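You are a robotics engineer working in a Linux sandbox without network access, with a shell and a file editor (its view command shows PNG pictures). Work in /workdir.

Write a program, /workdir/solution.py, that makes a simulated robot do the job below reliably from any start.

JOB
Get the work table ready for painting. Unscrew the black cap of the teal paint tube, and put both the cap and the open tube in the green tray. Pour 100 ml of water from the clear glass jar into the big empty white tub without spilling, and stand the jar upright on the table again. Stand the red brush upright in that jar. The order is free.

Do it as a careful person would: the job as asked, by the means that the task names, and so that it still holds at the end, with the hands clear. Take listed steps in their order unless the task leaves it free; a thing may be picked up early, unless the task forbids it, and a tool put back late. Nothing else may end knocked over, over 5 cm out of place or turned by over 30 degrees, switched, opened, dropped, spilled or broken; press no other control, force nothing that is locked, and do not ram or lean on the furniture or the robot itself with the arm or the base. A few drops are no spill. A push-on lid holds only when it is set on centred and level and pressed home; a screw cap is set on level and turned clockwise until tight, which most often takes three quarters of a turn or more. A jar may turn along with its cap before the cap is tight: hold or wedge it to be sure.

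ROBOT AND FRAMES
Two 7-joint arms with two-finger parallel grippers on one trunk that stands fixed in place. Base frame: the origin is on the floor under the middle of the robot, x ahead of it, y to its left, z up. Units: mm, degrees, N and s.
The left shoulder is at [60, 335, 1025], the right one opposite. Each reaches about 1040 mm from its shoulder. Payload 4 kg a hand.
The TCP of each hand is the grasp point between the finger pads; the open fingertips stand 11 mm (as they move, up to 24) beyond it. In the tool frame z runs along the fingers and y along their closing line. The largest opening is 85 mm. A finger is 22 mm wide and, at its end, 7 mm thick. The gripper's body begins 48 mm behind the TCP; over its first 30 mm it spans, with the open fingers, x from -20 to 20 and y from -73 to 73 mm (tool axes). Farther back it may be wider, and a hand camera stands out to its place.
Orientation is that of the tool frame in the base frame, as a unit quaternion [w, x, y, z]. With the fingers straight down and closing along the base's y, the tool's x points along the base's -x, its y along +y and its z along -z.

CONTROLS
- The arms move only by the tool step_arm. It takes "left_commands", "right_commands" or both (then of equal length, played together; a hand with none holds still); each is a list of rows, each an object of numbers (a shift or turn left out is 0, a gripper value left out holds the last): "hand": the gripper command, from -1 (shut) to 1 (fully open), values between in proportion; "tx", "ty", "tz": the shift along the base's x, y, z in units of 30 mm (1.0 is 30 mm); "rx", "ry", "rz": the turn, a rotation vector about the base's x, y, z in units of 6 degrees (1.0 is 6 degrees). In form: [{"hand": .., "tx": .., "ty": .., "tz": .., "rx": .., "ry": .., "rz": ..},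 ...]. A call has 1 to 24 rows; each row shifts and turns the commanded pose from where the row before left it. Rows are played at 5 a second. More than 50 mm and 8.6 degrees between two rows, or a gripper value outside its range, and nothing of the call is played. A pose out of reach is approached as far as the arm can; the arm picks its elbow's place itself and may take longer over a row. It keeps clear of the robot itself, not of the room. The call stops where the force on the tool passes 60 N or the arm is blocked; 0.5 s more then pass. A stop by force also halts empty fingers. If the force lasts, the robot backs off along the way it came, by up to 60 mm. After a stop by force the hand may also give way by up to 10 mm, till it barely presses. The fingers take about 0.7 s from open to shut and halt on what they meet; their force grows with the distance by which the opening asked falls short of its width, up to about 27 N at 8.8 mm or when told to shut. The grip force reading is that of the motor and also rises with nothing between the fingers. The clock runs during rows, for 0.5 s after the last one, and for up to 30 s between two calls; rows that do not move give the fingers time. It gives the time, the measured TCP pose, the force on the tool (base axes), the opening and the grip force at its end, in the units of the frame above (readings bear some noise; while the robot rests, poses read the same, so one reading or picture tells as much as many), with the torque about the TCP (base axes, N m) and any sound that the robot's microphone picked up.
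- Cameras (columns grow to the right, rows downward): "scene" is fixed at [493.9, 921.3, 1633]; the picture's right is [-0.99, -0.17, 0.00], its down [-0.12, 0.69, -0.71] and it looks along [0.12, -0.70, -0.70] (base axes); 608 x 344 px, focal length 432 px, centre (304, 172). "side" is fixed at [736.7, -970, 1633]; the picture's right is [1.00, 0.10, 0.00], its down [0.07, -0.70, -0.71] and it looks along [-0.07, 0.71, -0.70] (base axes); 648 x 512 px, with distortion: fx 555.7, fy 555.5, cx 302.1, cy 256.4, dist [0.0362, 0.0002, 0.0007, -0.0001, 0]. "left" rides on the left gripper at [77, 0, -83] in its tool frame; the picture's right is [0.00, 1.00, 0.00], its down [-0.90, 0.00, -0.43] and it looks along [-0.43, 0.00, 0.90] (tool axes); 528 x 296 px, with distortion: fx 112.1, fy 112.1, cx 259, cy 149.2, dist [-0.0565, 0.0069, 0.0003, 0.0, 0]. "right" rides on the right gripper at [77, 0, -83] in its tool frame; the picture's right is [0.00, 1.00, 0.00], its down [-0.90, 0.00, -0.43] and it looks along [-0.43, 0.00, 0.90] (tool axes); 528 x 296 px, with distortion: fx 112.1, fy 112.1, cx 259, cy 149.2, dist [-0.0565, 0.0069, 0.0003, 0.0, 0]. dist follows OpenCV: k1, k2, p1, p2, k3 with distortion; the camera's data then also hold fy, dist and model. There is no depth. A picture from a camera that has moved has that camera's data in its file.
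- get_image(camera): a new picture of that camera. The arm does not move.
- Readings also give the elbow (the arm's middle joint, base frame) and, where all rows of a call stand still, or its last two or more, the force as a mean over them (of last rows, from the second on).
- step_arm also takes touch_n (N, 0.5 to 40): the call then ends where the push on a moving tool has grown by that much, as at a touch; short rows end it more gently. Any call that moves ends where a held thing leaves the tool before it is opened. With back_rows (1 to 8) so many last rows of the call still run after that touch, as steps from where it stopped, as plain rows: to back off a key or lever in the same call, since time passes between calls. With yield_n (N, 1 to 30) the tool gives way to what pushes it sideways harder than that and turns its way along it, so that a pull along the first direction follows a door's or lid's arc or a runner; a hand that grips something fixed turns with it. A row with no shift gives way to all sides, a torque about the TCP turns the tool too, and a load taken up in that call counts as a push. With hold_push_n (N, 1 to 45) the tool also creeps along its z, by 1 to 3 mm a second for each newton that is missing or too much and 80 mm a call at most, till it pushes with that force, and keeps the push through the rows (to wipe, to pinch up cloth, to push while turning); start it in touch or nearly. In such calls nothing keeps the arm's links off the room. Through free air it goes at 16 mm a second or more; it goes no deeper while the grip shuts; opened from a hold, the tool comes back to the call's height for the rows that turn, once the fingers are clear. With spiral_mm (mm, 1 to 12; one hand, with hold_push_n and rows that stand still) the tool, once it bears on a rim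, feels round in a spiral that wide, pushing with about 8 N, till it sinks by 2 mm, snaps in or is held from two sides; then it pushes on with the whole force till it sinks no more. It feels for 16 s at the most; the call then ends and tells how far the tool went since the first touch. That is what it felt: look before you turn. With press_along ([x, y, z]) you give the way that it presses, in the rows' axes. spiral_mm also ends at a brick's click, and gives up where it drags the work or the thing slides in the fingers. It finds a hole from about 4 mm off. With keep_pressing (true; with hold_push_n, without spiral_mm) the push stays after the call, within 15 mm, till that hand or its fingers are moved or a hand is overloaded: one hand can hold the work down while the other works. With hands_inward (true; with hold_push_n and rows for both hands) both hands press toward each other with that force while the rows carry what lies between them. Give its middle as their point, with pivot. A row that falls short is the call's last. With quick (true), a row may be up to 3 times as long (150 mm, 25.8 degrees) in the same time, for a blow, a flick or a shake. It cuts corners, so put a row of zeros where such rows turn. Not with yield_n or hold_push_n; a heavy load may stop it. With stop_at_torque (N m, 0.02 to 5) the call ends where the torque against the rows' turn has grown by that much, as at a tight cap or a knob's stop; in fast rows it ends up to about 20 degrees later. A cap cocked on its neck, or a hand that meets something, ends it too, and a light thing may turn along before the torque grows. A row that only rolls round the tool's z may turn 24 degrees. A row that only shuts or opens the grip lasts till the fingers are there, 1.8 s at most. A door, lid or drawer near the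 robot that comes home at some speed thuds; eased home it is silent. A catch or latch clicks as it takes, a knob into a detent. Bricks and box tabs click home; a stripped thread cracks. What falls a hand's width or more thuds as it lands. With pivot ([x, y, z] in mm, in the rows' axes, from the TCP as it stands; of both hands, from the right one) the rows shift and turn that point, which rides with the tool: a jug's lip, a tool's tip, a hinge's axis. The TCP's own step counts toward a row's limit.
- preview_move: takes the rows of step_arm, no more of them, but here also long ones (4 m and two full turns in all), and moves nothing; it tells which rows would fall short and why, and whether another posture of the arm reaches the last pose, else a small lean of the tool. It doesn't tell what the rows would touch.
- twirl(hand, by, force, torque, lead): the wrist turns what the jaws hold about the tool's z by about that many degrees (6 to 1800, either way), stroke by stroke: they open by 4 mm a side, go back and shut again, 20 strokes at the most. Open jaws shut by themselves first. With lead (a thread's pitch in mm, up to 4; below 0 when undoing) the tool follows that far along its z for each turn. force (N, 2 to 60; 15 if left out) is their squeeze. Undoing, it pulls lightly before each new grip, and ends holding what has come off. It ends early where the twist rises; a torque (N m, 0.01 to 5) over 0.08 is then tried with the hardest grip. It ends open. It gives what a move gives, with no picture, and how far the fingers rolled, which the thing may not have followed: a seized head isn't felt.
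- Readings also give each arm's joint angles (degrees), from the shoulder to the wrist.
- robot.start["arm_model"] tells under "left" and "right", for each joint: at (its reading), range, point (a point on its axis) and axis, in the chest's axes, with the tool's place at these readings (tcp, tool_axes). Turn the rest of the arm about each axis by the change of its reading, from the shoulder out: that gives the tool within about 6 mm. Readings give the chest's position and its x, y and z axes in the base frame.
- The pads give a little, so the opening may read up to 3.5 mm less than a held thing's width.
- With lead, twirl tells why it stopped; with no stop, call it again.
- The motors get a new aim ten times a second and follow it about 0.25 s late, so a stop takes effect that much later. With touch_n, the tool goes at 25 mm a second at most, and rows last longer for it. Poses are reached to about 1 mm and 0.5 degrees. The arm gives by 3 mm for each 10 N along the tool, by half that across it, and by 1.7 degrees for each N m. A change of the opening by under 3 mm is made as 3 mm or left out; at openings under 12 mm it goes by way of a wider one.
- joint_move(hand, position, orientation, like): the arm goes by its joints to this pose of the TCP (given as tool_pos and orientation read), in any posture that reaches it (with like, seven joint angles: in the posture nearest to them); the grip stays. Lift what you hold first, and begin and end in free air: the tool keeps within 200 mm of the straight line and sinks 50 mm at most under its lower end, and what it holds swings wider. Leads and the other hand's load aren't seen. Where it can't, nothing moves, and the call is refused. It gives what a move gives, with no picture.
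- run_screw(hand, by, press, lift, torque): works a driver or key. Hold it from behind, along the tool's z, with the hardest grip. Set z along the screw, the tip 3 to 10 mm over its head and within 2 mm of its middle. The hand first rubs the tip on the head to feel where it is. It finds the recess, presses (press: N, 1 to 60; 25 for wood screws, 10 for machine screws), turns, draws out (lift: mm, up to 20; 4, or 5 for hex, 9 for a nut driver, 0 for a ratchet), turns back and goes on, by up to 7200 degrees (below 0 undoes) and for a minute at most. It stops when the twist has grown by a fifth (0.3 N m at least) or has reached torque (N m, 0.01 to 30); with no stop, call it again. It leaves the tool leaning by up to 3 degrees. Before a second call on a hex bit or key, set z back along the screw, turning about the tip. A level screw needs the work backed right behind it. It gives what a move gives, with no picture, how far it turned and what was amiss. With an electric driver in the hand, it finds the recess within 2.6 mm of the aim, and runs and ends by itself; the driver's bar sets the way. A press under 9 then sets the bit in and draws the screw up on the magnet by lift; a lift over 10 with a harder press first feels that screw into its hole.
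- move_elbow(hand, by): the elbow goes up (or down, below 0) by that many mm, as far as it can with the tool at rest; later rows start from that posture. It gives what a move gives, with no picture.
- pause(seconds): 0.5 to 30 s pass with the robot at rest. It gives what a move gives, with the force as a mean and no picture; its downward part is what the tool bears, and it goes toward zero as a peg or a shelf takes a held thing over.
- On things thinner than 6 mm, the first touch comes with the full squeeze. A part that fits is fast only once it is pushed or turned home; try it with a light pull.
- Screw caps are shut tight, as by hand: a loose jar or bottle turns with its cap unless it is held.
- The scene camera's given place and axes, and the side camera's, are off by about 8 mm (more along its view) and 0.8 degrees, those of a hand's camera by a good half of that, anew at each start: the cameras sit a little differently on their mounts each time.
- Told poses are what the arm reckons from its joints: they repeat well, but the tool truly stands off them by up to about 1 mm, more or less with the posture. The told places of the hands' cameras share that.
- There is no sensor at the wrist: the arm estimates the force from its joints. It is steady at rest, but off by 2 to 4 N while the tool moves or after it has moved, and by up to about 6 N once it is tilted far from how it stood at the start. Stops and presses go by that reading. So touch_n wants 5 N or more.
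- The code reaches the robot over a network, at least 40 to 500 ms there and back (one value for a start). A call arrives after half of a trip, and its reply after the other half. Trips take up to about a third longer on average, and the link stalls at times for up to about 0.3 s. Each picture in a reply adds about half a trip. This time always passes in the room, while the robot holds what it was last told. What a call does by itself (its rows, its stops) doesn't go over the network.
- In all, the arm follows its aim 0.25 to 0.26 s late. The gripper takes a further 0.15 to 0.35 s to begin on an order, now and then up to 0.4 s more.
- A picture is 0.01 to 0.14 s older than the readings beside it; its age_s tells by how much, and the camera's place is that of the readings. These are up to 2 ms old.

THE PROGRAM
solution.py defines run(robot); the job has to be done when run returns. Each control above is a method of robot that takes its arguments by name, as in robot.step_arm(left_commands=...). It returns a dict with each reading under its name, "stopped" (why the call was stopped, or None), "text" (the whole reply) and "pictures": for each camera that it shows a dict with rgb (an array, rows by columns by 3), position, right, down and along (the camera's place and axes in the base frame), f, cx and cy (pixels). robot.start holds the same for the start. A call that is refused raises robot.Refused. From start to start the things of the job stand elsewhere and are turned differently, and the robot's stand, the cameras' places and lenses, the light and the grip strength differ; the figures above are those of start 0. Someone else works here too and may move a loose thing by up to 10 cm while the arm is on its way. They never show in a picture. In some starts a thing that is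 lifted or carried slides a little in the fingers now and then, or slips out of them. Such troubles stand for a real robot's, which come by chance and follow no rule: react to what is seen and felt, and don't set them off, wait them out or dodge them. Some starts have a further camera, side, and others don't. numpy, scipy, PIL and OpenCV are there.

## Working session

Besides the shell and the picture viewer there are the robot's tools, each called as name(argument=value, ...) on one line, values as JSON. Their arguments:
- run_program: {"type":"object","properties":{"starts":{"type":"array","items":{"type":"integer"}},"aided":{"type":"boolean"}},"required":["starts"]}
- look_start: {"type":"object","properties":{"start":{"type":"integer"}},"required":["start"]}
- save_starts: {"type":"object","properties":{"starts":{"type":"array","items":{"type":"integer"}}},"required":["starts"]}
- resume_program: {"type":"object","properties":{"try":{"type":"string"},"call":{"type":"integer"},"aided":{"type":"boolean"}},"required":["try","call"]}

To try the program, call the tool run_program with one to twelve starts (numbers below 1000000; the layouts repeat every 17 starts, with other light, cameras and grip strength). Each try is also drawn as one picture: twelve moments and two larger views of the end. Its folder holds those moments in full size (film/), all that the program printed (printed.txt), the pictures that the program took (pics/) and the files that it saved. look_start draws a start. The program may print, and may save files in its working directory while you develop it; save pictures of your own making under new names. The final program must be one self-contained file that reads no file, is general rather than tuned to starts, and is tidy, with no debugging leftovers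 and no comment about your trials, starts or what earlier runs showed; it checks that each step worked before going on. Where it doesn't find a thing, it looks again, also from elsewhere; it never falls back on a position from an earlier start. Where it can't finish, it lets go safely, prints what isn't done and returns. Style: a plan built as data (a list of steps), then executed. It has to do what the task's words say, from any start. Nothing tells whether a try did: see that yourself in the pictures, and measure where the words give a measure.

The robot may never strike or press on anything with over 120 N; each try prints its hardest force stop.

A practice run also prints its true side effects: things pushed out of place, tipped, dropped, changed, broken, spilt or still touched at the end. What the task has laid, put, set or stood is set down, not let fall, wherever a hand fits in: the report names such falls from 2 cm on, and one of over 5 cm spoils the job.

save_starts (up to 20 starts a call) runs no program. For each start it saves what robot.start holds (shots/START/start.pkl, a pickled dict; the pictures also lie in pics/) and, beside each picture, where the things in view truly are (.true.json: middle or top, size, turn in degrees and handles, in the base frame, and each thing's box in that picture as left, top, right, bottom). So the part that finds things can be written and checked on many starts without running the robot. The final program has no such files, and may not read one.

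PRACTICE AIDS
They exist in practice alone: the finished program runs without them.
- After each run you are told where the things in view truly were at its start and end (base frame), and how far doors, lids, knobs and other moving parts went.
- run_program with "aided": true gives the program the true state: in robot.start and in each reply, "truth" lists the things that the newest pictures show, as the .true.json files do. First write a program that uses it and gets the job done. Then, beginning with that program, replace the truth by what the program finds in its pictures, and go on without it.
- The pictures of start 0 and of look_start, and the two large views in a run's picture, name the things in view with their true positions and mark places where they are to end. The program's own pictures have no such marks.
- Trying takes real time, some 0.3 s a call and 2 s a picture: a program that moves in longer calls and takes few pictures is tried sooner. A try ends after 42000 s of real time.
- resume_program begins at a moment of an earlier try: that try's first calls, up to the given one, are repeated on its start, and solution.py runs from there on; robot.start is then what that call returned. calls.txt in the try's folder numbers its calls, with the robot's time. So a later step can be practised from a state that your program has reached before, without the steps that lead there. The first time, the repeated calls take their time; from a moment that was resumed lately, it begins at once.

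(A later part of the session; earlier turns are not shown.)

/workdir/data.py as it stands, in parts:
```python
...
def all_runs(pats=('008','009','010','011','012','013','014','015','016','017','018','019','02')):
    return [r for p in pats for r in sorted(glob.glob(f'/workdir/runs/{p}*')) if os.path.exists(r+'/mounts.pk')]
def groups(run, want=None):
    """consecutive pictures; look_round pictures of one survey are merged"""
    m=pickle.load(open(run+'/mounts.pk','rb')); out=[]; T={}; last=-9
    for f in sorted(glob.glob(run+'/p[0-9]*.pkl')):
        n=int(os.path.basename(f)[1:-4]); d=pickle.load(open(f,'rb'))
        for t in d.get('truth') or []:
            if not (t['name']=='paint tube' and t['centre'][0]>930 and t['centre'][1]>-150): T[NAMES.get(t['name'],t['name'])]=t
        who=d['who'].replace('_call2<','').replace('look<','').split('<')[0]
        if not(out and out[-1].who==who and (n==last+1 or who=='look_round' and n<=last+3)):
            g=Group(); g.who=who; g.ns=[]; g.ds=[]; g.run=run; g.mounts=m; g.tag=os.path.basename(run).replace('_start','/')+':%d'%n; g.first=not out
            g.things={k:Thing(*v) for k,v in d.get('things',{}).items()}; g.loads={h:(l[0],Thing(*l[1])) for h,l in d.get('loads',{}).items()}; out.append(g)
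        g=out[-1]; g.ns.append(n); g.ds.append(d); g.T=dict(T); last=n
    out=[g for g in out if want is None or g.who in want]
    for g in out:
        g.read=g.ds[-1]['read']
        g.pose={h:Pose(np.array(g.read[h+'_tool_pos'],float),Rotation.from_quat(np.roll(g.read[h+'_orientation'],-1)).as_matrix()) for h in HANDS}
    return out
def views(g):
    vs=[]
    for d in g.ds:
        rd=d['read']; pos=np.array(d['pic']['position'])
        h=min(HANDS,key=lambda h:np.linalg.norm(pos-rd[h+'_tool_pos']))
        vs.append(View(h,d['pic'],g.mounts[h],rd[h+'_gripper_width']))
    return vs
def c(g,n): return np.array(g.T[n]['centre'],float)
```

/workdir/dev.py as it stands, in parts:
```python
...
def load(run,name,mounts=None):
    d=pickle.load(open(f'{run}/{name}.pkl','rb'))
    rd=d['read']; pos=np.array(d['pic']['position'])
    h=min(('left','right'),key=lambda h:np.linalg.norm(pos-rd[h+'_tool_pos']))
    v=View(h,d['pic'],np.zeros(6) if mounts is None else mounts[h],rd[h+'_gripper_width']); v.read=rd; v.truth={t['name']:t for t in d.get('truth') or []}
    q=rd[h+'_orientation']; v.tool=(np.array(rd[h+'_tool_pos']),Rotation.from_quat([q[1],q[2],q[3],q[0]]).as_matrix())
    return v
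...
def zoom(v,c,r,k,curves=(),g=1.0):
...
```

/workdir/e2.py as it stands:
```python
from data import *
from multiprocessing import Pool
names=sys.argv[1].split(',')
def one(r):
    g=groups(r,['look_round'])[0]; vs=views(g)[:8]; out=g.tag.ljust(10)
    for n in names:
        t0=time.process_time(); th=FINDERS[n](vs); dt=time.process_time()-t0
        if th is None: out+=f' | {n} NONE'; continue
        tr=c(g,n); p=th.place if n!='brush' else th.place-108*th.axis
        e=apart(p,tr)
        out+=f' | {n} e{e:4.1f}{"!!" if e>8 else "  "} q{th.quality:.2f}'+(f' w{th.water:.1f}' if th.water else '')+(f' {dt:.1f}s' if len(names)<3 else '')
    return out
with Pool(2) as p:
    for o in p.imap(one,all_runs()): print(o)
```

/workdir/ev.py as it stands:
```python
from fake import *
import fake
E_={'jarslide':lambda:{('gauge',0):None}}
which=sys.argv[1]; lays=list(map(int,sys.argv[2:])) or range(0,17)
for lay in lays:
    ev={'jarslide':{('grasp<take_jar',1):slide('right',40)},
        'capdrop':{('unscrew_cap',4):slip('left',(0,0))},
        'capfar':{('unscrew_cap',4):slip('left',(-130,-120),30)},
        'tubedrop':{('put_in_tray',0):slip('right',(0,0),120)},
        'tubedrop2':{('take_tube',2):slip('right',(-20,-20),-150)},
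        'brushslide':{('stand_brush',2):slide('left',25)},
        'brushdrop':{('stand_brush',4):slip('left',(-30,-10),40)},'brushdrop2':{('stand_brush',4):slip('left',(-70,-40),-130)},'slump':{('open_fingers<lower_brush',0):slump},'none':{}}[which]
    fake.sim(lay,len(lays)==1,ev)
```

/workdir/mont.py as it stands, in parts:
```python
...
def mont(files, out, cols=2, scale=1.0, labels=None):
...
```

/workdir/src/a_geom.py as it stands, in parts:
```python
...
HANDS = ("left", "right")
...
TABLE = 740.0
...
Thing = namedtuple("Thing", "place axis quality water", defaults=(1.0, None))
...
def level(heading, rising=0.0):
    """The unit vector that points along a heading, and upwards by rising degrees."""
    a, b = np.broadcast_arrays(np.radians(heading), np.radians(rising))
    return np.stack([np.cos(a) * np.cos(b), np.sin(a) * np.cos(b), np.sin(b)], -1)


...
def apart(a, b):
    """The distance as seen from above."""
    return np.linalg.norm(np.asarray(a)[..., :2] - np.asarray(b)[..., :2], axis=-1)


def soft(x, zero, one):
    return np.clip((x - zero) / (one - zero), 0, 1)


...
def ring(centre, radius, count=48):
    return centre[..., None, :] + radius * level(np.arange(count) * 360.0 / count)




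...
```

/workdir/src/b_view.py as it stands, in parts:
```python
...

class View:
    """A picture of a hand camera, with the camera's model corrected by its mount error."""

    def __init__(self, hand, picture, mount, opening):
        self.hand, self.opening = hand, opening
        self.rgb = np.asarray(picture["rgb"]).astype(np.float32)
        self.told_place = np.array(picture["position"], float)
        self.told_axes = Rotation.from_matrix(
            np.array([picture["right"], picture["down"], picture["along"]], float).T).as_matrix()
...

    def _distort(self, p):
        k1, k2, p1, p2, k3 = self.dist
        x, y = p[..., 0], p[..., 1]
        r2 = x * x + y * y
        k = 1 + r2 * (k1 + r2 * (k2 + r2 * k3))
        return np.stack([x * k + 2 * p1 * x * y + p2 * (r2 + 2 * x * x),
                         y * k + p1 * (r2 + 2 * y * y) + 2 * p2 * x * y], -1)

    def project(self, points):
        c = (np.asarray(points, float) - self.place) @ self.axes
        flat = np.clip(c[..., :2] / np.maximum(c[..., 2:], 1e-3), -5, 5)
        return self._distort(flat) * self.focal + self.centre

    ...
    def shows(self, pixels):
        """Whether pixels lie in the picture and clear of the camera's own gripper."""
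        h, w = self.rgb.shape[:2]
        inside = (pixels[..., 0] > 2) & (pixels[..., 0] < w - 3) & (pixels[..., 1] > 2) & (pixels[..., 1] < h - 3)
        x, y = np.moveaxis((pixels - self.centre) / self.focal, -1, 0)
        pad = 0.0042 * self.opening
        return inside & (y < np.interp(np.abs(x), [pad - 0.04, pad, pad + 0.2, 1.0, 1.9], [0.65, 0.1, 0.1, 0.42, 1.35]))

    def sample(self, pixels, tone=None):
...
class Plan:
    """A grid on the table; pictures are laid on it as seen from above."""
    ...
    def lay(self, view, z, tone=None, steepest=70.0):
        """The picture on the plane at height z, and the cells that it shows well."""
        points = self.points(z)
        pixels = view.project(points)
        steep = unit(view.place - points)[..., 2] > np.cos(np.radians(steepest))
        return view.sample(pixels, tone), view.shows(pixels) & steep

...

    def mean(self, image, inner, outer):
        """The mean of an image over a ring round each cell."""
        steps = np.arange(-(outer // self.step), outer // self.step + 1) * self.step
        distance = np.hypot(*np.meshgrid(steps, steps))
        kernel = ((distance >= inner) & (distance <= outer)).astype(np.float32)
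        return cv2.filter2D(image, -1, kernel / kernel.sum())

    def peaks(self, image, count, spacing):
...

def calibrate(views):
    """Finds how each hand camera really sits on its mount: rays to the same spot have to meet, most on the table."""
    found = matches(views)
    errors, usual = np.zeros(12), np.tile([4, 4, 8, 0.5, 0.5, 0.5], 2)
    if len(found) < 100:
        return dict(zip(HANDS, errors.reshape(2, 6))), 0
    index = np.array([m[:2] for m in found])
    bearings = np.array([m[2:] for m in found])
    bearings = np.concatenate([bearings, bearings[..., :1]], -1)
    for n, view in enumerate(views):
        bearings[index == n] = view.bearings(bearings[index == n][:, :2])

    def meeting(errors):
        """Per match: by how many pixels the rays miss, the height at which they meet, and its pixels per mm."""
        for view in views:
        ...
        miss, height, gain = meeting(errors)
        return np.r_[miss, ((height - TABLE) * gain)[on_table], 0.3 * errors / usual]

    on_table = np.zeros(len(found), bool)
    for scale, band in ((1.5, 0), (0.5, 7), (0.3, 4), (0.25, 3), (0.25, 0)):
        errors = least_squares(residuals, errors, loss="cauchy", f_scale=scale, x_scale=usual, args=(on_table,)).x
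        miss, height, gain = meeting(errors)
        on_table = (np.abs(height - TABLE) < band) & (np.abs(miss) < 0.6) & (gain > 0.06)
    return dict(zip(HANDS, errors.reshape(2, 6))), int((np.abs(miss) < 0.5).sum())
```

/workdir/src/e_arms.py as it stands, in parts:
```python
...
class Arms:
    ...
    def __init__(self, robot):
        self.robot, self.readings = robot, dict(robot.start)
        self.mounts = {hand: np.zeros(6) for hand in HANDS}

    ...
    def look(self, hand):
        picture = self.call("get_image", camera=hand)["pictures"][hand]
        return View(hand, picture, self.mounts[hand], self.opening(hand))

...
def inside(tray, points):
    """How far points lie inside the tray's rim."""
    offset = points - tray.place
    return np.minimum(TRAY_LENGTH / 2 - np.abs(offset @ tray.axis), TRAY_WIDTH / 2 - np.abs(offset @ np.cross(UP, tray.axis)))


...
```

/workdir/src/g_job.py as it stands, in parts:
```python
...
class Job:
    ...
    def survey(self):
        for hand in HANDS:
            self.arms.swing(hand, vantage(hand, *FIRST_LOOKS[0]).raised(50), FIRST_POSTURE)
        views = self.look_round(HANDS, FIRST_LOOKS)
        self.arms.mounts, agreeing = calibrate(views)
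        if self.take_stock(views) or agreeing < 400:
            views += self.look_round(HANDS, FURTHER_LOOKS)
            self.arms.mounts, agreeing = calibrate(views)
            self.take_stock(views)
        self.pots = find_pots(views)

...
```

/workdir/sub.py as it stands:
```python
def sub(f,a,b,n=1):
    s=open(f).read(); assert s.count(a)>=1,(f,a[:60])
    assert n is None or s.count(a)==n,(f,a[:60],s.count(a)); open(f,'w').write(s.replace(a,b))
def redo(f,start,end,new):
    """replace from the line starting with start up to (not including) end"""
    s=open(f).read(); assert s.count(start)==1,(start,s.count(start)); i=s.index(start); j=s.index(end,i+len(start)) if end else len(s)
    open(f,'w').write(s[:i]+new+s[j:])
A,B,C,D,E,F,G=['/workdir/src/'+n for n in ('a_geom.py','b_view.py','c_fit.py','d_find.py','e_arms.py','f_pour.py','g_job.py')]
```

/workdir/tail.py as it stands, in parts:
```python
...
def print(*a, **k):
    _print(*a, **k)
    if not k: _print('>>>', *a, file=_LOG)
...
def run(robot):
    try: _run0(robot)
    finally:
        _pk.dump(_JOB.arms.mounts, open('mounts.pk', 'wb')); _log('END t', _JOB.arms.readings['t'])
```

```bash
cd /workdir && python3 - <<'EOF'
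from sub import *
sub('data.py',"        if not(out and","        if '010_' in run: who='look_round' if n<15 else {16:'close_in',18:'close_in',23:'see_held_tube',24:'see_held_tube',26:'see_held_tube',27:'see_held_tube'}.get(n,'other')\n        if not(out and")
EOF
OMP_NUM_THREADS=1 python3 e2.py tray,tub,tube,jar,brush | tail -24
```

```text
010/40:4   | tray e 3.3   q1.14 | tub e 2.7   q0.70 | tube e 0.7   q0.71 | jar e 1.9   q0.49 w61.0 | brush e 2.1   q0.68
010/48:4   | tray e 1.9   q1.24 | tub e 0.6   q0.70 | tube e 1.0   q0.73 | jar e 1.7   q0.59 w64.9 | brush e 1.2   q0.70
010/49:4   | tray e 2.1   q1.25 | tub e 1.6   q0.65 | tube e 0.8   q0.73 | jar e 1.8   q0.56 w63.0 | brush e 2.1   q0.65
010/50:4   | tray e 1.9   q1.26 | tub e 6.0   q0.66 | tube e 0.4   q0.67 | jar e 0.2   q0.52 w63.0 | brush e 3.2   q0.60
010/51:4   | tray e 4.6   q1.19 | tub e 7.8   q0.76 | tube e 1.2   q0.63 | jar e 0.5   q0.48 w64.2 | brush e 1.2   q0.53
010/52:4   | tray e 2.9   q1.15 | tub e 2.2   q0.64 | tube e 1.1   q0.68 | jar e 0.0   q0.52 w63.3 | brush e 0.8   q0.57
010/53:4   | tray e 4.7   q1.28 | tub e 0.7   q0.66 | tube e 1.3   q0.69 | jar e 1.4   q0.49 w64.8 | brush e 2.5   q0.63
010/54:4   | tray e 5.8   q1.24 | tub e 4.1   q0.61 | tube e 2.0   q0.72 | jar e 1.4   q0.57 w63.1 | brush e 1.2   q0.57
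010/55:4   | tray e 2.9   q1.33 | tub e 2.4   q0.63 | tube e 0.2   q0.71 | jar e 4.2   q0.57 w65.7 | brush e 1.3   q0.64
010/56:4   | tray e10.4!! q1.22 | tub e 3.7   q0.68 | tube e 0.5   q0.74 | jar e 1.3   q0.57 w62.6 | brush e 2.0   q0.72
010/57:4   | tray e 7.4   q1.15 | tub e 3.5   q0.64 | tube e 1.1   q0.69 | jar e 1.1   q0.48 w63.7 | brush e 2.1   q0.63
010/58:4   | tray e 2.4   q1.26 | tub e 0.8   q0.69 | tube e 0.6   q0.74 | jar e 2.2   q0.56 w62.0 | brush e 1.9   q0.66
011/40:4   | tray e 3.9   q1.15 | tub e 2.8   q0.71 | tube e 0.8   q0.71 | jar e 2.4   q0.48 w61.5 | brush e 1.9   q0.68
011/48:4   | tray e 1.6   q1.24 | tub e 0.2   q0.70 | tube e 1.1   q0.74 | jar e 1.7   q0.59 w65.0 | brush e 1.7   q0.71
011/49:4   | tray e 2.4   q1.24 | tub e 0.8   q0.64 | tube e 0.8   q0.73 | jar e 1.9   q0.56 w63.4 | brush e 1.8   q0.65
011/52:4   | tray e 6.2   q1.18 | tub e 2.8   q0.64 | tube e 0.5   q0.67 | jar e 0.6   q0.52 w62.6 | brush e 1.7   q0.56
011/53:4   | tray e 5.0   q1.32 | tub e 1.9   q0.67 | tube e 1.4   q0.70 | jar e 1.3   q0.49 w65.5 | brush e 2.5   q0.63
011/54:4   | tray e 5.4   q1.24 | tub e 3.9   q0.60 | tube e 2.0   q0.71 | jar e 1.3   q0.56 w62.2 | brush e 1.4   q0.58
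011/55:4   | tray e 2.9   q1.33 | tub e 2.0   q0.64 | tube e 0.3   q0.70 | jar e 4.2   q0.56 w65.5 | brush e 1.3   q0.64
011/56:4   | tray e10.0!! q1.22 | tub e 3.6   q0.68 | tube e 0.5   q0.75 | jar e 1.2   q0.57 w62.0 | brush e 1.9   q0.72
011/58:4   | tray e 3.1   q1.26 | tub e 1.4   q0.71 | tube e 0.3   q0.74 | jar e 2.4   q0.56 w62.2 | brush e 2.1   q0.66
011/59:4   | tray e 4.2   q1.20 | tub e 1.5   q0.55 | tube e 0.1   q0.69 | jar e 2.6   q0.55 w63.6 | brush e 0.6   q0.57
011/60:4   | tray e 4.1   q1.26 | tub e 1.6   q0.67 | tube e 1.4   q0.70 | jar e 1.2   q0.53 w62.6 | brush e 0.6   q0.58
011/61:4   | tray e 3.7   q1.31 | tub e 1.5   q0.38 | tube e 0.5   q0.70 | jar e 1.3   q0.49 w64.7 | brush e 2.9   q0.64
```

```bash
cd /workdir && cat > e3.py <<'EOF'
from data import *
S={}
ims=[]
for r in all_runs():
    g=groups(r,['look_round'])[0]
    for n in ('tray','tub','tube','jar','brush','cap'): S.setdefault(n,set()).add(tuple(g.T[n].get('size',())))
    if g.tag in ('008/39:2','009/44:2','009/45:2','009/46:2'):
        print(g.tag,c(g,'jar'))
        for v in views(g)[:8]:
            ims.append(zoom(v,np.clip(v.project(c(g,'jar')),0,[527,295]),45,2,g=0.8))
print(S); print(g.T['jar'])
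mont(ims,'v/a.png',8,1)
EOF
python3 e3.py
```

```text
008/39:2 [553.  78. 790.]
009/44:2 [510.  12. 790.]
009/45:2 [534.  36. 790.]
009/46:2 [482.  45. 790.]
{'tray': {(300.0, 250.0, 35.0)}, 'tub': {(178.0, 174.0, 158.0)}, 'tube': {(38.0, 55.0, 149.0)}, 'jar': {(80.0, 78.0, 100.0)}, 'brush': {(14.0, 10.0, 216.0)}, 'cap': {(37.0, 37.0, 24.0)}}
{'name': 'rinsing jar', 'centre': [510.0, 12.0, 790.0], 'size': [80.0, 78.0, 100.0], 'yaw': 94.0, 'tilt': 0, 'foot_top_z': [740.0, 840.0]}
```

View /workdir/v/a.png

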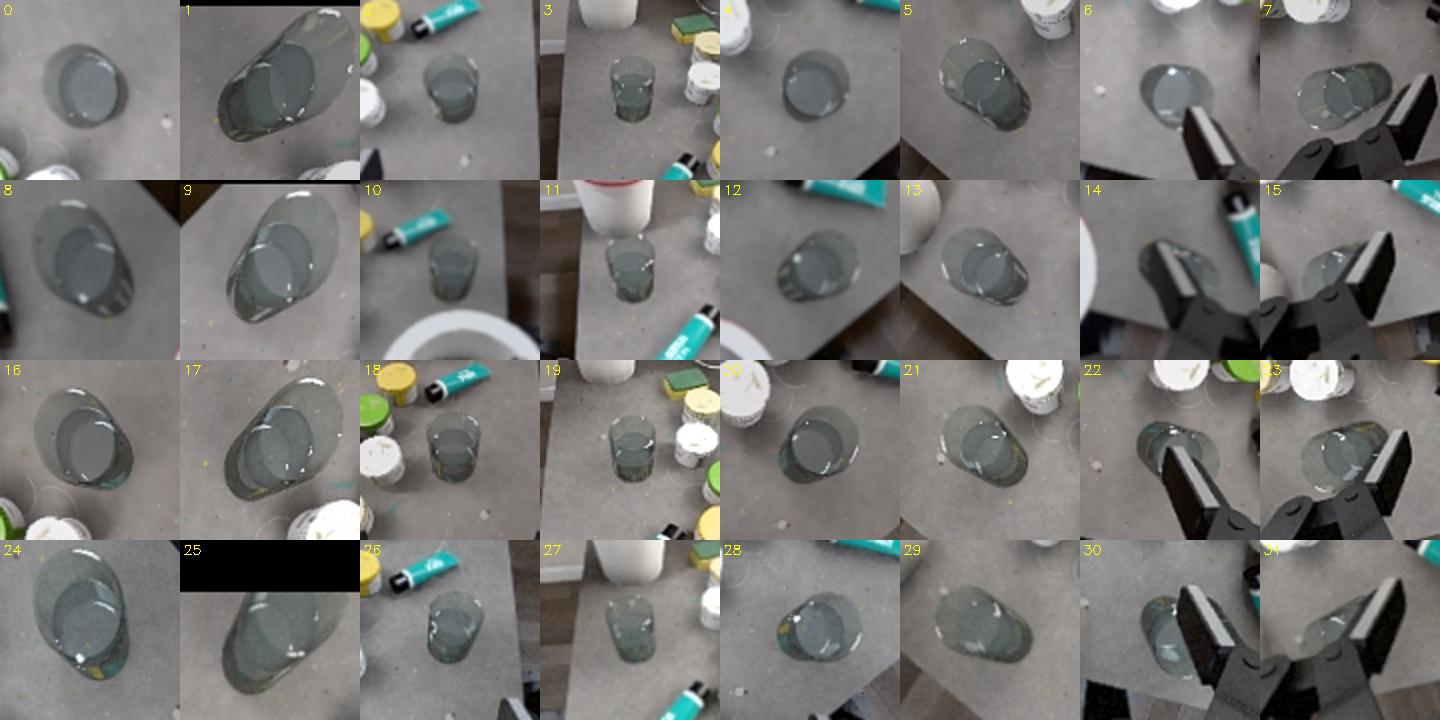

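```bash
cd /workdir && cat > e4.py <<'EOF'
from data import *
plan=Plan((480,-220),(720,200),8)
for r in all_runs(('008','009','011')):
    g=groups(r,['look_round'])[0]; vs=views(g)[:8]; out=g.tag.ljust(9)
    for h in HANDS:
        o=[]
        for v in vs:
            if v.hand!=h: continue
            im,good=plan.lay(v,TABLE); l=np.log(im[good]+8)
            o.append([np.median(l[:,1]-l[:,0]),np.median(l[:,1]-l[:,2]),np.median(im[good][:,1])])
        o=np.array(o)
        px=np.concatenate([v.sample(v.project(c(g,'tube')+np.outer(np.linspace(-60,30,10),level(45))+[-10,10,8])) for v in vs if v.hand==h]); l=np.log(np.maximum(px,0)+8); k=l[:,1]-l[:,0]>0.8
        tr=np.concatenate([v.sample(v.project(ring(c(g,'tray'),60,8))) for v in vs if v.hand==h]); t=np.log(np.maximum(tr,0)+8); kt=t[:,1]-t[:,0]>0.6
        out+=' | gr %5.2f±%.2f gb %5.2f±%.2f L%3.0f teal %.2f %.2f tray %.2f %.2f'%(o[:,0].mean(),o[:,0].std(),o[:,1].mean(),o[:,1].std(),o[:,2].mean(),np.median(l[k,1]-l[k,0]),np.median(l[k,1]-l[k,2]),np.median(t[kt,1]-t[kt,0]),np.median(t[kt,1]-t[kt,2]))
    print(out)
EOF
python3 e4.py 2>&1 | grep -v Warn
```

```text
  im,good=plan.lay(v,TABLE); l=np.log(im[good]+8)
008/34:2  | gr -0.06±0.00 gb  0.03±0.00 L137 teal 2.08 0.04 tray 1.46 0.34 | gr -0.05±0.00 gb  0.03±0.00 L117 teal 1.68 0.04 tray 0.90 0.31
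008/36:2  | gr -0.04±0.00 gb  0.03±0.00 L131 teal 2.02 0.04 tray 1.66 0.35 | gr -0.05±0.00 gb  0.02±0.00 L118 teal 2.37 0.02 tray 1.30 0.32
008/39:2  | gr -0.02±0.00 gb -0.01±0.00 L121 teal 1.93 -0.01 tray 1.63 0.30 | gr -0.03±0.00 gb  0.01±0.00 L 98 teal 2.04 0.01 tray 1.56 0.32
009/40:2  | gr -0.07±0.00 gb  0.06±0.00 L102 teal 1.88 0.06 tray 1.58 0.39 | gr -0.06±0.00 gb  0.07±0.00 L117 teal 2.02 0.06 tray 0.91 0.35
009/41:2  | gr -0.05±0.00 gb  0.05±0.00 L139 teal 2.11 0.05 tray 1.50 0.36 | gr -0.03±0.00 gb -0.00±0.01 L122 teal 1.58 -0.01 tray 1.31 0.28
009/42:2  | gr -0.06±0.00 gb  0.05±0.00 L108 teal 1.90 0.06 tray 1.61 0.37 | gr -0.05±0.00 gb  0.02±0.00 L121 teal 2.25 0.02 tray 1.05 0.31
009/43:2  | gr -0.04±0.00 gb   nan±nan L105 teal 2.07 0.05 tray 1.65 0.39 | gr -0.07±0.00 gb  0.06±0.00 L 89 teal 1.32 0.06 tray 1.31 0.41
009/44:2  | gr -0.01±0.01 gb -0.01±0.00 L 99 teal 1.76 -0.01 tray 1.65 0.32 | gr -0.03±0.00 gb  0.01±0.00 L121 teal 2.09 0.01 tray 1.73 0.31
009/45:2  | gr -0.06±0.00 gb  0.02±0.00 L105 teal 1.97 0.02 tray 1.68 0.34 | gr -0.04±0.00 gb  0.02±0.00 L123 teal 1.98 0.02 tray 1.59 0.34
009/46:2  | gr  0.00±0.00 gb  0.00±0.00 L120 teal 2.06 -0.00 tray 1.77 0.31 | gr -0.03±0.00 gb  0.03±0.00 L125 teal 1.88 0.03 tray 1.55 0.32
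009/47:2  | gr -0.03±0.00 gb -0.03±0.00 L111 teal 2.20 -0.03 tray 1.73 0.27 | gr  0.04±0.00 gb -0.07±0.00 L120 teal 2.03 -0.06 tray 1.67 0.19
011/40:4  | gr -0.07±0.00 gb  0.06±0.00 L105 teal 1.88 0.07 tray 1.58 0.39 | gr -0.06±0.00 gb  0.07±0.00 L117 teal 2.11 0.07 tray 0.91 0.34
011/48:4  | gr -0.02±0.00 gb  0.01±0.00 L116 teal 2.20 0.01 tray 1.74 0.33 | gr -0.01±0.00 gb  0.02±0.00 L119 teal 2.11 0.02 tray 1.41 0.30
011/49:4  | gr -0.02±0.00 gb  0.01±0.00 L106 teal 2.05 0.01 tray 1.66 0.33 | gr -0.07±0.00 gb  0.04±0.00 L106 teal 1.87 0.04 tray 1.35 0.35
011/52:4  | gr -0.06±0.00 gb  0.03±0.00 L117 teal 1.98 0.04 tray 1.56 0.35 | gr -0.09±0.00 gb  0.06±0.00 L101 teal 1.92 0.06 tray 1.04 0.36
011/53:4  | gr -0.06±0.00 gb  0.04±0.00 L104 teal 2.05 0.05 tray 1.65 0.36 | gr -0.06±0.00 gb  0.07±0.00 L110 teal 2.16 0.08 tray 1.25 0.36
011/54:4  | gr -0.09±0.00 gb   nan±nan L134 teal 1.89 0.04 tray 1.51 0.37 | gr -0.01±0.00 gb  0.02±0.00 L135 teal 1.50 0.01 tray 1.38 0.31
011/55:4  | gr -0.07±0.00 gb  0.06±0.00 L104 teal 1.98 0.05 tray 1.61 0.38 | gr -0.07±0.00 gb  0.06±0.00 L122 teal 1.70 0.06 tray 1.25 0.36
011/56:4  | gr -0.03±0.00 gb  0.05±0.00 L109 teal 2.08 0.05 tray 1.64 0.35 | gr -0.06±0.00 gb  0.06±0.00 L135 teal 2.15 0.06 tray 1.50 0.35
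011/58:4  | gr -0.08±0.00 gb   nan±nan L123 teal 2.00 0.08 tray 1.54 0.38 | gr -0.08±0.00 gb  0.07±0.00 L111 teal 1.65 0.07 tray 1.42 0.37
011/59:4  | gr -0.04±0.00 gb  0.03±0.00 L126 teal 2.15 0.04 tray 1.52 0.35 | gr -0.04±0.00 gb  0.05±0.00 L141 teal 1.76 0.06 tray 1.00 0.35
011/60:4  | gr -0.07±0.00 gb  0.04±0.00 L125 teal 1.74 0.05 tray 1.55 0.36 | gr -0.05±0.00 gb  0.03±0.00 L 99 teal 2.05 0.03 tray 1.31 0.32
011/61:4  | gr -0.06±0.00 gb  0.09±0.00 L210 teal 1.98 0.05 tray 1.55 0.42 | gr -0.06±0.00 gb  0.06±0.00 L117 teal 2.11 0.07 tray 1.67 0.40
```

```bash
cd /workdir && python3 - <<'EOF'
from sub import *
redo(B,'class View:','    def _distort','''# How a hand camera differs from what is told: the error of its mount (mm, degrees) and its colour cast.
Camera = namedtuple("Camera", "error cast", defaults=(np.zeros(6), np.zeros(3)))


class View:
    """A picture of a hand camera, corrected for that camera's errors."""

    def __init__(self, hand, picture, camera, opening):
        self.hand, self.opening = hand, opening
        self.rgb = np.asarray(picture["rgb"]).astype(np.float32)
        self.told_place = np.array(picture["position"], float)
        self.told_axes = Rotation.from_matrix(
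            np.array([picture["right"], picture["down"], picture["along"]], float).T).as_matrix()
        self.focal = np.array([picture["f"], picture.get("fy", picture["f"])], float)
        self.centre = np.array([picture["cx"], picture["cy"]], float) - 0.5
        self.dist = np.array(picture.get("dist", np.zeros(5)), float)
        self.mount(camera.error)
        self.balance(camera.cast)

    def mount(self, error):
        self.place = self.told_place + self.told_axes @ error[:3]
        self.axes = self.told_axes @ cv2.Rodrigues(np.radians(error[3:]))[0]

    def balance(self, cast):
        """Makes the pictures of the tones by which things are told apart; the table's grey is neutral in them."""
        r, g, b = np.moveaxis(np.log(cv2.GaussianBlur(self.rgb, (0, 0), 0.7) * np.exp(-cast, dtype=np.float32) + 8), -1, 0)
        self.tones = {"light": g, "dark": -g, "green": g - r, "blue": b - r,
                      "red": np.maximum(r - g - 0.5 * np.maximum(g - b - 0.3, 0), 0),
                      "teal": soft(g - r, 0.2, 1.2) * soft(g - b, 0.22, 0.1),
                      "tray": soft(g - r, 0.3, 0.8) * soft(g - b, 0.1, 0.2) * soft(g - b, 0.7, 0.5)}

''')
sub(B,'''    def mean(self, image, inner, outer):
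        """The mean of an image over a ring round each cell."""
        steps = np.arange(-(outer // self.step), outer // self.step + 1) * self.step
        distance = np.hypot(*np.meshgrid(steps, steps))
        kernel = ((distance >= inner) & (distance <= outer)).astype(np.float32)
        return cv2.filter2D(image, -1, kernel / kernel.sum())
''','''    def offsets(self, reach):
        steps = np.arange(-(reach // self.step), reach // self.step + 1) * self.step
        return np.stack(np.meshgrid(steps, steps), -1).astype(np.float32)

    def mean(self, image, inner, outer):
        """The mean of an image over a ring round each cell."""
        distance = np.linalg.norm(self.offsets(outer), axis=-1)
        kernel = ((distance >= inner) & (distance <= outer)).astype(np.float32)
        return cv2.filter2D(image, -1, kernel / kernel.sum())

    def discs(self, views, z, tone, step, radius):
        """For each cell, how clearly the views agree on a disc round it in which a tone is higher by step."""
        slopes = count = 0
        for view in views:
            image, good = self.lay(view, z, tone)
            slope = np.stack(np.gradient(image)[::-1], -1)
            size = np.linalg.norm(slope, axis=-1) + 1e-6
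            slopes, count = slopes + slope * (good * np.tanh(3 * size / step) / size)[..., None], count + good
        slopes = (slopes / np.maximum(count, 0.4 * len(views))[..., None]).astype(np.float32)
        offsets = self.offsets(radius + 2 * self.step)
        weights = np.exp(-((np.linalg.norm(offsets, axis=-1) - radius) / self.step) ** 2)
        kernel = -offsets * (weights / weights.sum() / radius)[..., None]
        return sum(cv2.filter2D(slopes[..., k], -1, kernel[..., k]) for k in (0, 1))
''')
sub(B,'def calibrate(views):\n    """Finds how each hand camera really sits on its mount: rays to the same spot have to meet, most on the table."""',
 'def mount_errors(views):\n    """How the hand cameras really sit on their mounts: rays to the same spot have to meet, most on the table."""')
sub(B,'        return dict(zip(HANDS, errors.reshape(2, 6))), 0\n','        return errors.reshape(2, 6), 0\n')
redo(B,'    return dict(zip(HANDS, errors.reshape(2, 6))), int(',None,'''    return errors.reshape(2, 6), int((np.abs(miss) < 0.5).sum())


def colour_cast(views):
    """The cast of one camera, from the grey of the table before the robot."""
    laid = [Plan((470, -220), (720, 200), 8).lay(view, TABLE) for view in views]
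    colours = np.log(np.maximum(np.concatenate([image[good] for image, good in laid]), 1))
    return np.clip(np.median(colours - colours[:, 1:2], 0), -0.2, 0.2)


def calibrate(views):
    """Corrects the views; gives each hand's camera and the number of matches that agree with them."""
    errors, agreeing = mount_errors(views)
    cameras = {hand: Camera(error, colour_cast([view for view in views if view.hand == hand]))
               for hand, error in zip(HANDS, errors)}
    for view in views:
        view.balance(cameras[view.hand].cast)
    return cameras, agreeing
''')
sub(E,'self.mounts = {hand: np.zeros(6) for hand in HANDS}','self.cameras = {hand: Camera() for hand in HANDS}')
sub(E,'self.mounts[hand]','self.cameras[hand]')
sub(G,'self.arms.mounts','self.arms.cameras',2)
sub('tail.py',"_pk.dump(_JOB.arms.mounts, open('mounts.pk', 'wb'))","_pk.dump({h: c.error for h, c in _JOB.arms.cameras.items()}, open('mounts.pk', 'wb'))")
sub('dev.py',"np.zeros(6) if mounts is None else mounts[h]","Camera() if mounts is None else Camera(mounts[h])")
sub('data.py',"g.mounts[h],rd","g.cams[h],rd")
sub('data.py',"    out=[g for g in out if want","""    first=out[0]; first.cams={h:Camera(m[h]) for h in HANDS}; vs=views(first)[:8]
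    cams={h:Camera(m[h],colour_cast([v for v in vs if v.hand==h])) for h in HANDS}
    for g in out: g.cams=cams
    out=[g for g in out if want""")
EOF
grep -n "mounts" fake.py ev.py src/*.py | head; cat > e5.py <<'EOF'
from data import *
ims=[];lab=[]
for r in all_runs(('011',)):
    gs=groups(r); k=0
    for g in gs:
        if 'cap' not in g.T or g.first: continue
        p=c(g,'cap')
        if p[2]>775 or apart(p,c(g,'tube'))<80 and abs(g.T['cap']['tilt']-85)<3: continue
        if g.who not in('put_in_tray','close_in','look_round') or k>=8: continue
        for v in views(g)[:4]:
            px=v.project(p); d=np.linalg.norm(v.place-p)
            if v.shows(px) and d<480 and k<8:
                r_=int(112*45/d)+1; ims.append(cv2.resize(zoom(v,px,r_,4,g=0.7),(120,120))); lab.append(g.tag[4:]+v.hand[0]+' %d'%g.T['cap']['tilt']); k+=1
mont(ims,'v/a.png',12,1,labels=lab)
EOF
python3 e5.py
```

```text
src/b_view.py:173:    """How the hand cameras really sit on their mounts: rays to the same spot have to meet, most on the table."""
```

View /workdir/v/a.png

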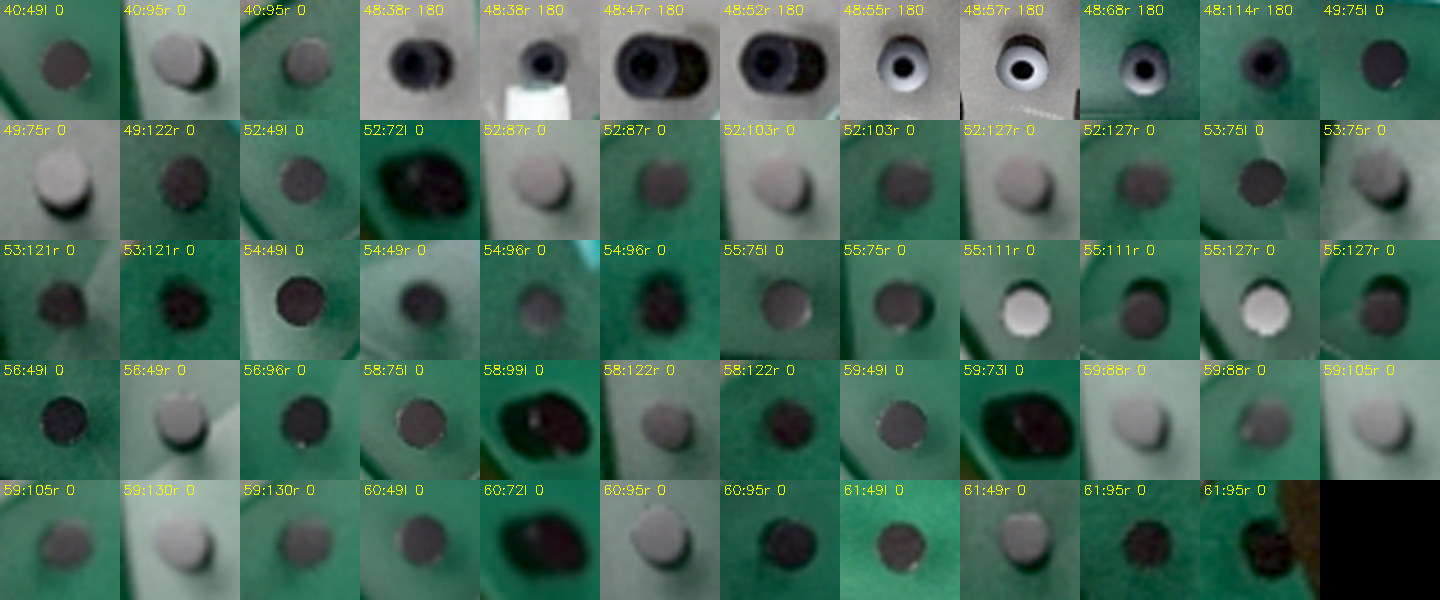

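```bash
cd /workdir && cat > e5.py <<'EOF'
from data import *
ims=[];lab=[]
for r in all_runs(('009_start40','010','011')):
    gs=groups(r); k=0
    for g in gs:
        if 'cap' not in g.T or g.first: continue
        p=c(g,'cap')
        if p[2]>775 or apart(p,c(g,'tube'))<80 and abs(g.T['cap']['tilt']-85)<3: continue
        if inside(Thing(c(g,'tray'),level(g.T['tray']['yaw'])),p)>0 : continue
        print(g.tag,g.who,p,g.T['cap']['tilt'],g.T['cap']['yaw'])
        for v in views(g):
            px=v.project(p); d=np.linalg.norm(v.place-p)
            if v.shows(px) and d<580 and k<14:
                r_=int(112*45/d)+1; ims.append(cv2.resize(zoom(v,px,r_,4,g=0.7),(120,120))); lab.append(g.tag[4:]+v.hand[0]+' %d'%g.T['cap']['tilt']); k+=1
mont(ims,'v/a.png',12,1,labels=lab)
EOF
python3 e5.py | head -30
```

```text
009/40:38 look_round [ 425. -143.  752.] 0 109.0
009/40:47 put_in_tray [ 425. -143.  752.] 0 109.0
009/40:52 put_in_tray [ 425. -143.  752.] 0 109.0
009/40:55 close_in [ 425. -143.  752.] 0 109.0
009/40:57 close_in [ 425. -143.  752.] 0 109.0
009/40:67 look_round [ 425. -143.  752.] 0 109.0
009/40:77 close_in [ 425. -143.  752.] 0 109.0
009/40:87 look_round [ 425. -143.  752.] 0 109.0
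009/40:97 close_in [ 425. -143.  752.] 0 109.0
009/40:107 look_round [ 425. -143.  752.] 0 109.0
009/40:117 close_in [ 425. -143.  752.] 0 109.0
009/40:132 close_in [ 425. -143.  752.] 0 109.0
009/40:134 close_in [ 425. -143.  752.] 0 109.0
009/40:137 gauge [ 425. -143.  752.] 0 109.0
009/40:139 pour [ 425. -143.  752.] 0 109.0
009/40:141 pour [ 425. -143.  752.] 0 109.0
009/40:151 look_round [ 425. -143.  752.] 0 109.0
009/40:166 look_round [ 425. -143.  752.] 0 109.0
009/40:189 close_in [ 425. -143.  752.] 0 109.0
009/40:192 close_in [ 425. -143.  752.] 0 109.0
009/40:195 close_in [ 425. -143.  752.] 0 109.0
009/40:208 look_round [ 425. -143.  752.] 0 109.0
009/40:221 look_round [ 425. -143.  752.] 0 109.0
009/40:227 stand_brush [ 425. -143.  752.] 0 109.0
009/40:230 stand_brush [ 425. -143.  752.] 0 109.0
010/49:62 other [658. 135. 752.] 0 165.0
010/49:65 other [658. 135. 752.] 0 165.0
010/49:68 other [658. 135. 752.] 0 165.0
010/49:75 other [658. 135. 752.] 0 165.0
010/49:77 other [658. 135. 752.] 0 165.0
```

View /workdir/v/a.png

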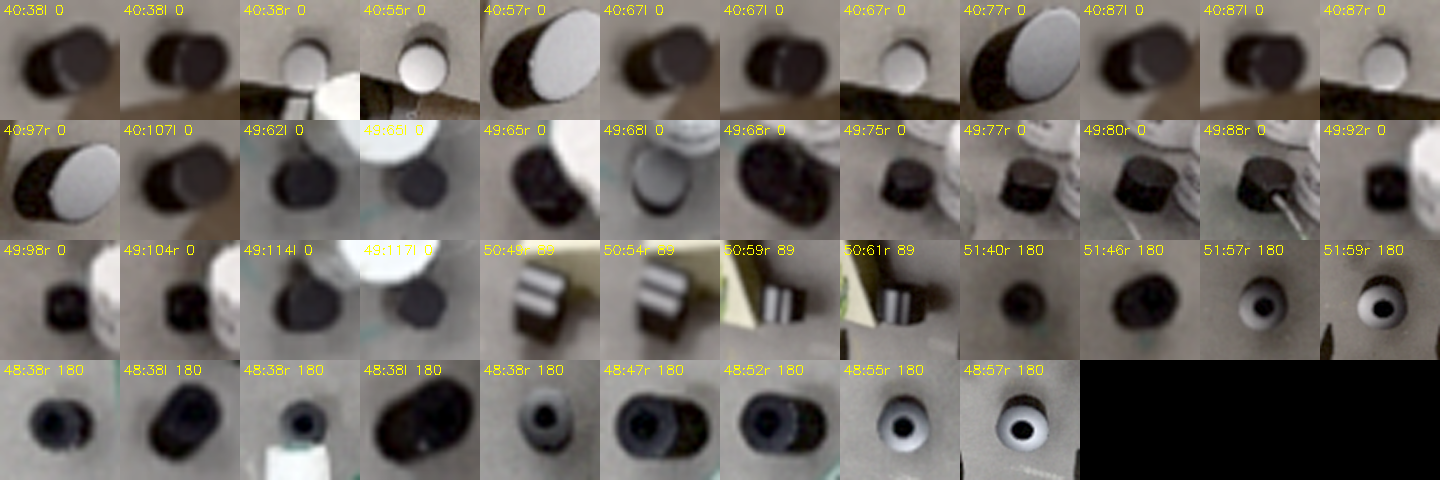

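```bash
cd /workdir && cat > e6.py <<'EOF'
from data import *
ims=[];lab=[]
for r in all_runs(sys.argv[1:]):
    gs=groups(r)
    i=[k for k,g in enumerate(gs) if g.who=='gauge'][0]
    for g in gs[i-2:i+3]:
        p=c(g,'jar')
        for v in views(g):
            px=v.project(p); d=np.linalg.norm(v.place-p)
            r_=int(112*75/d)+1; ims.append(cv2.resize(zoom(v,px,r_,4,g=0.8),(250,250),interpolation=cv2.INTER_AREA)); lab.append(g.tag[4:]+v.hand[0]+' d%d'%d)
mont(ims,'v/a.png',6,1,labels=lab)
EOF
python3 e6.py 011_start40 011_start48 011_start55 011_start56 011_start61
```

```text
(no output)
```

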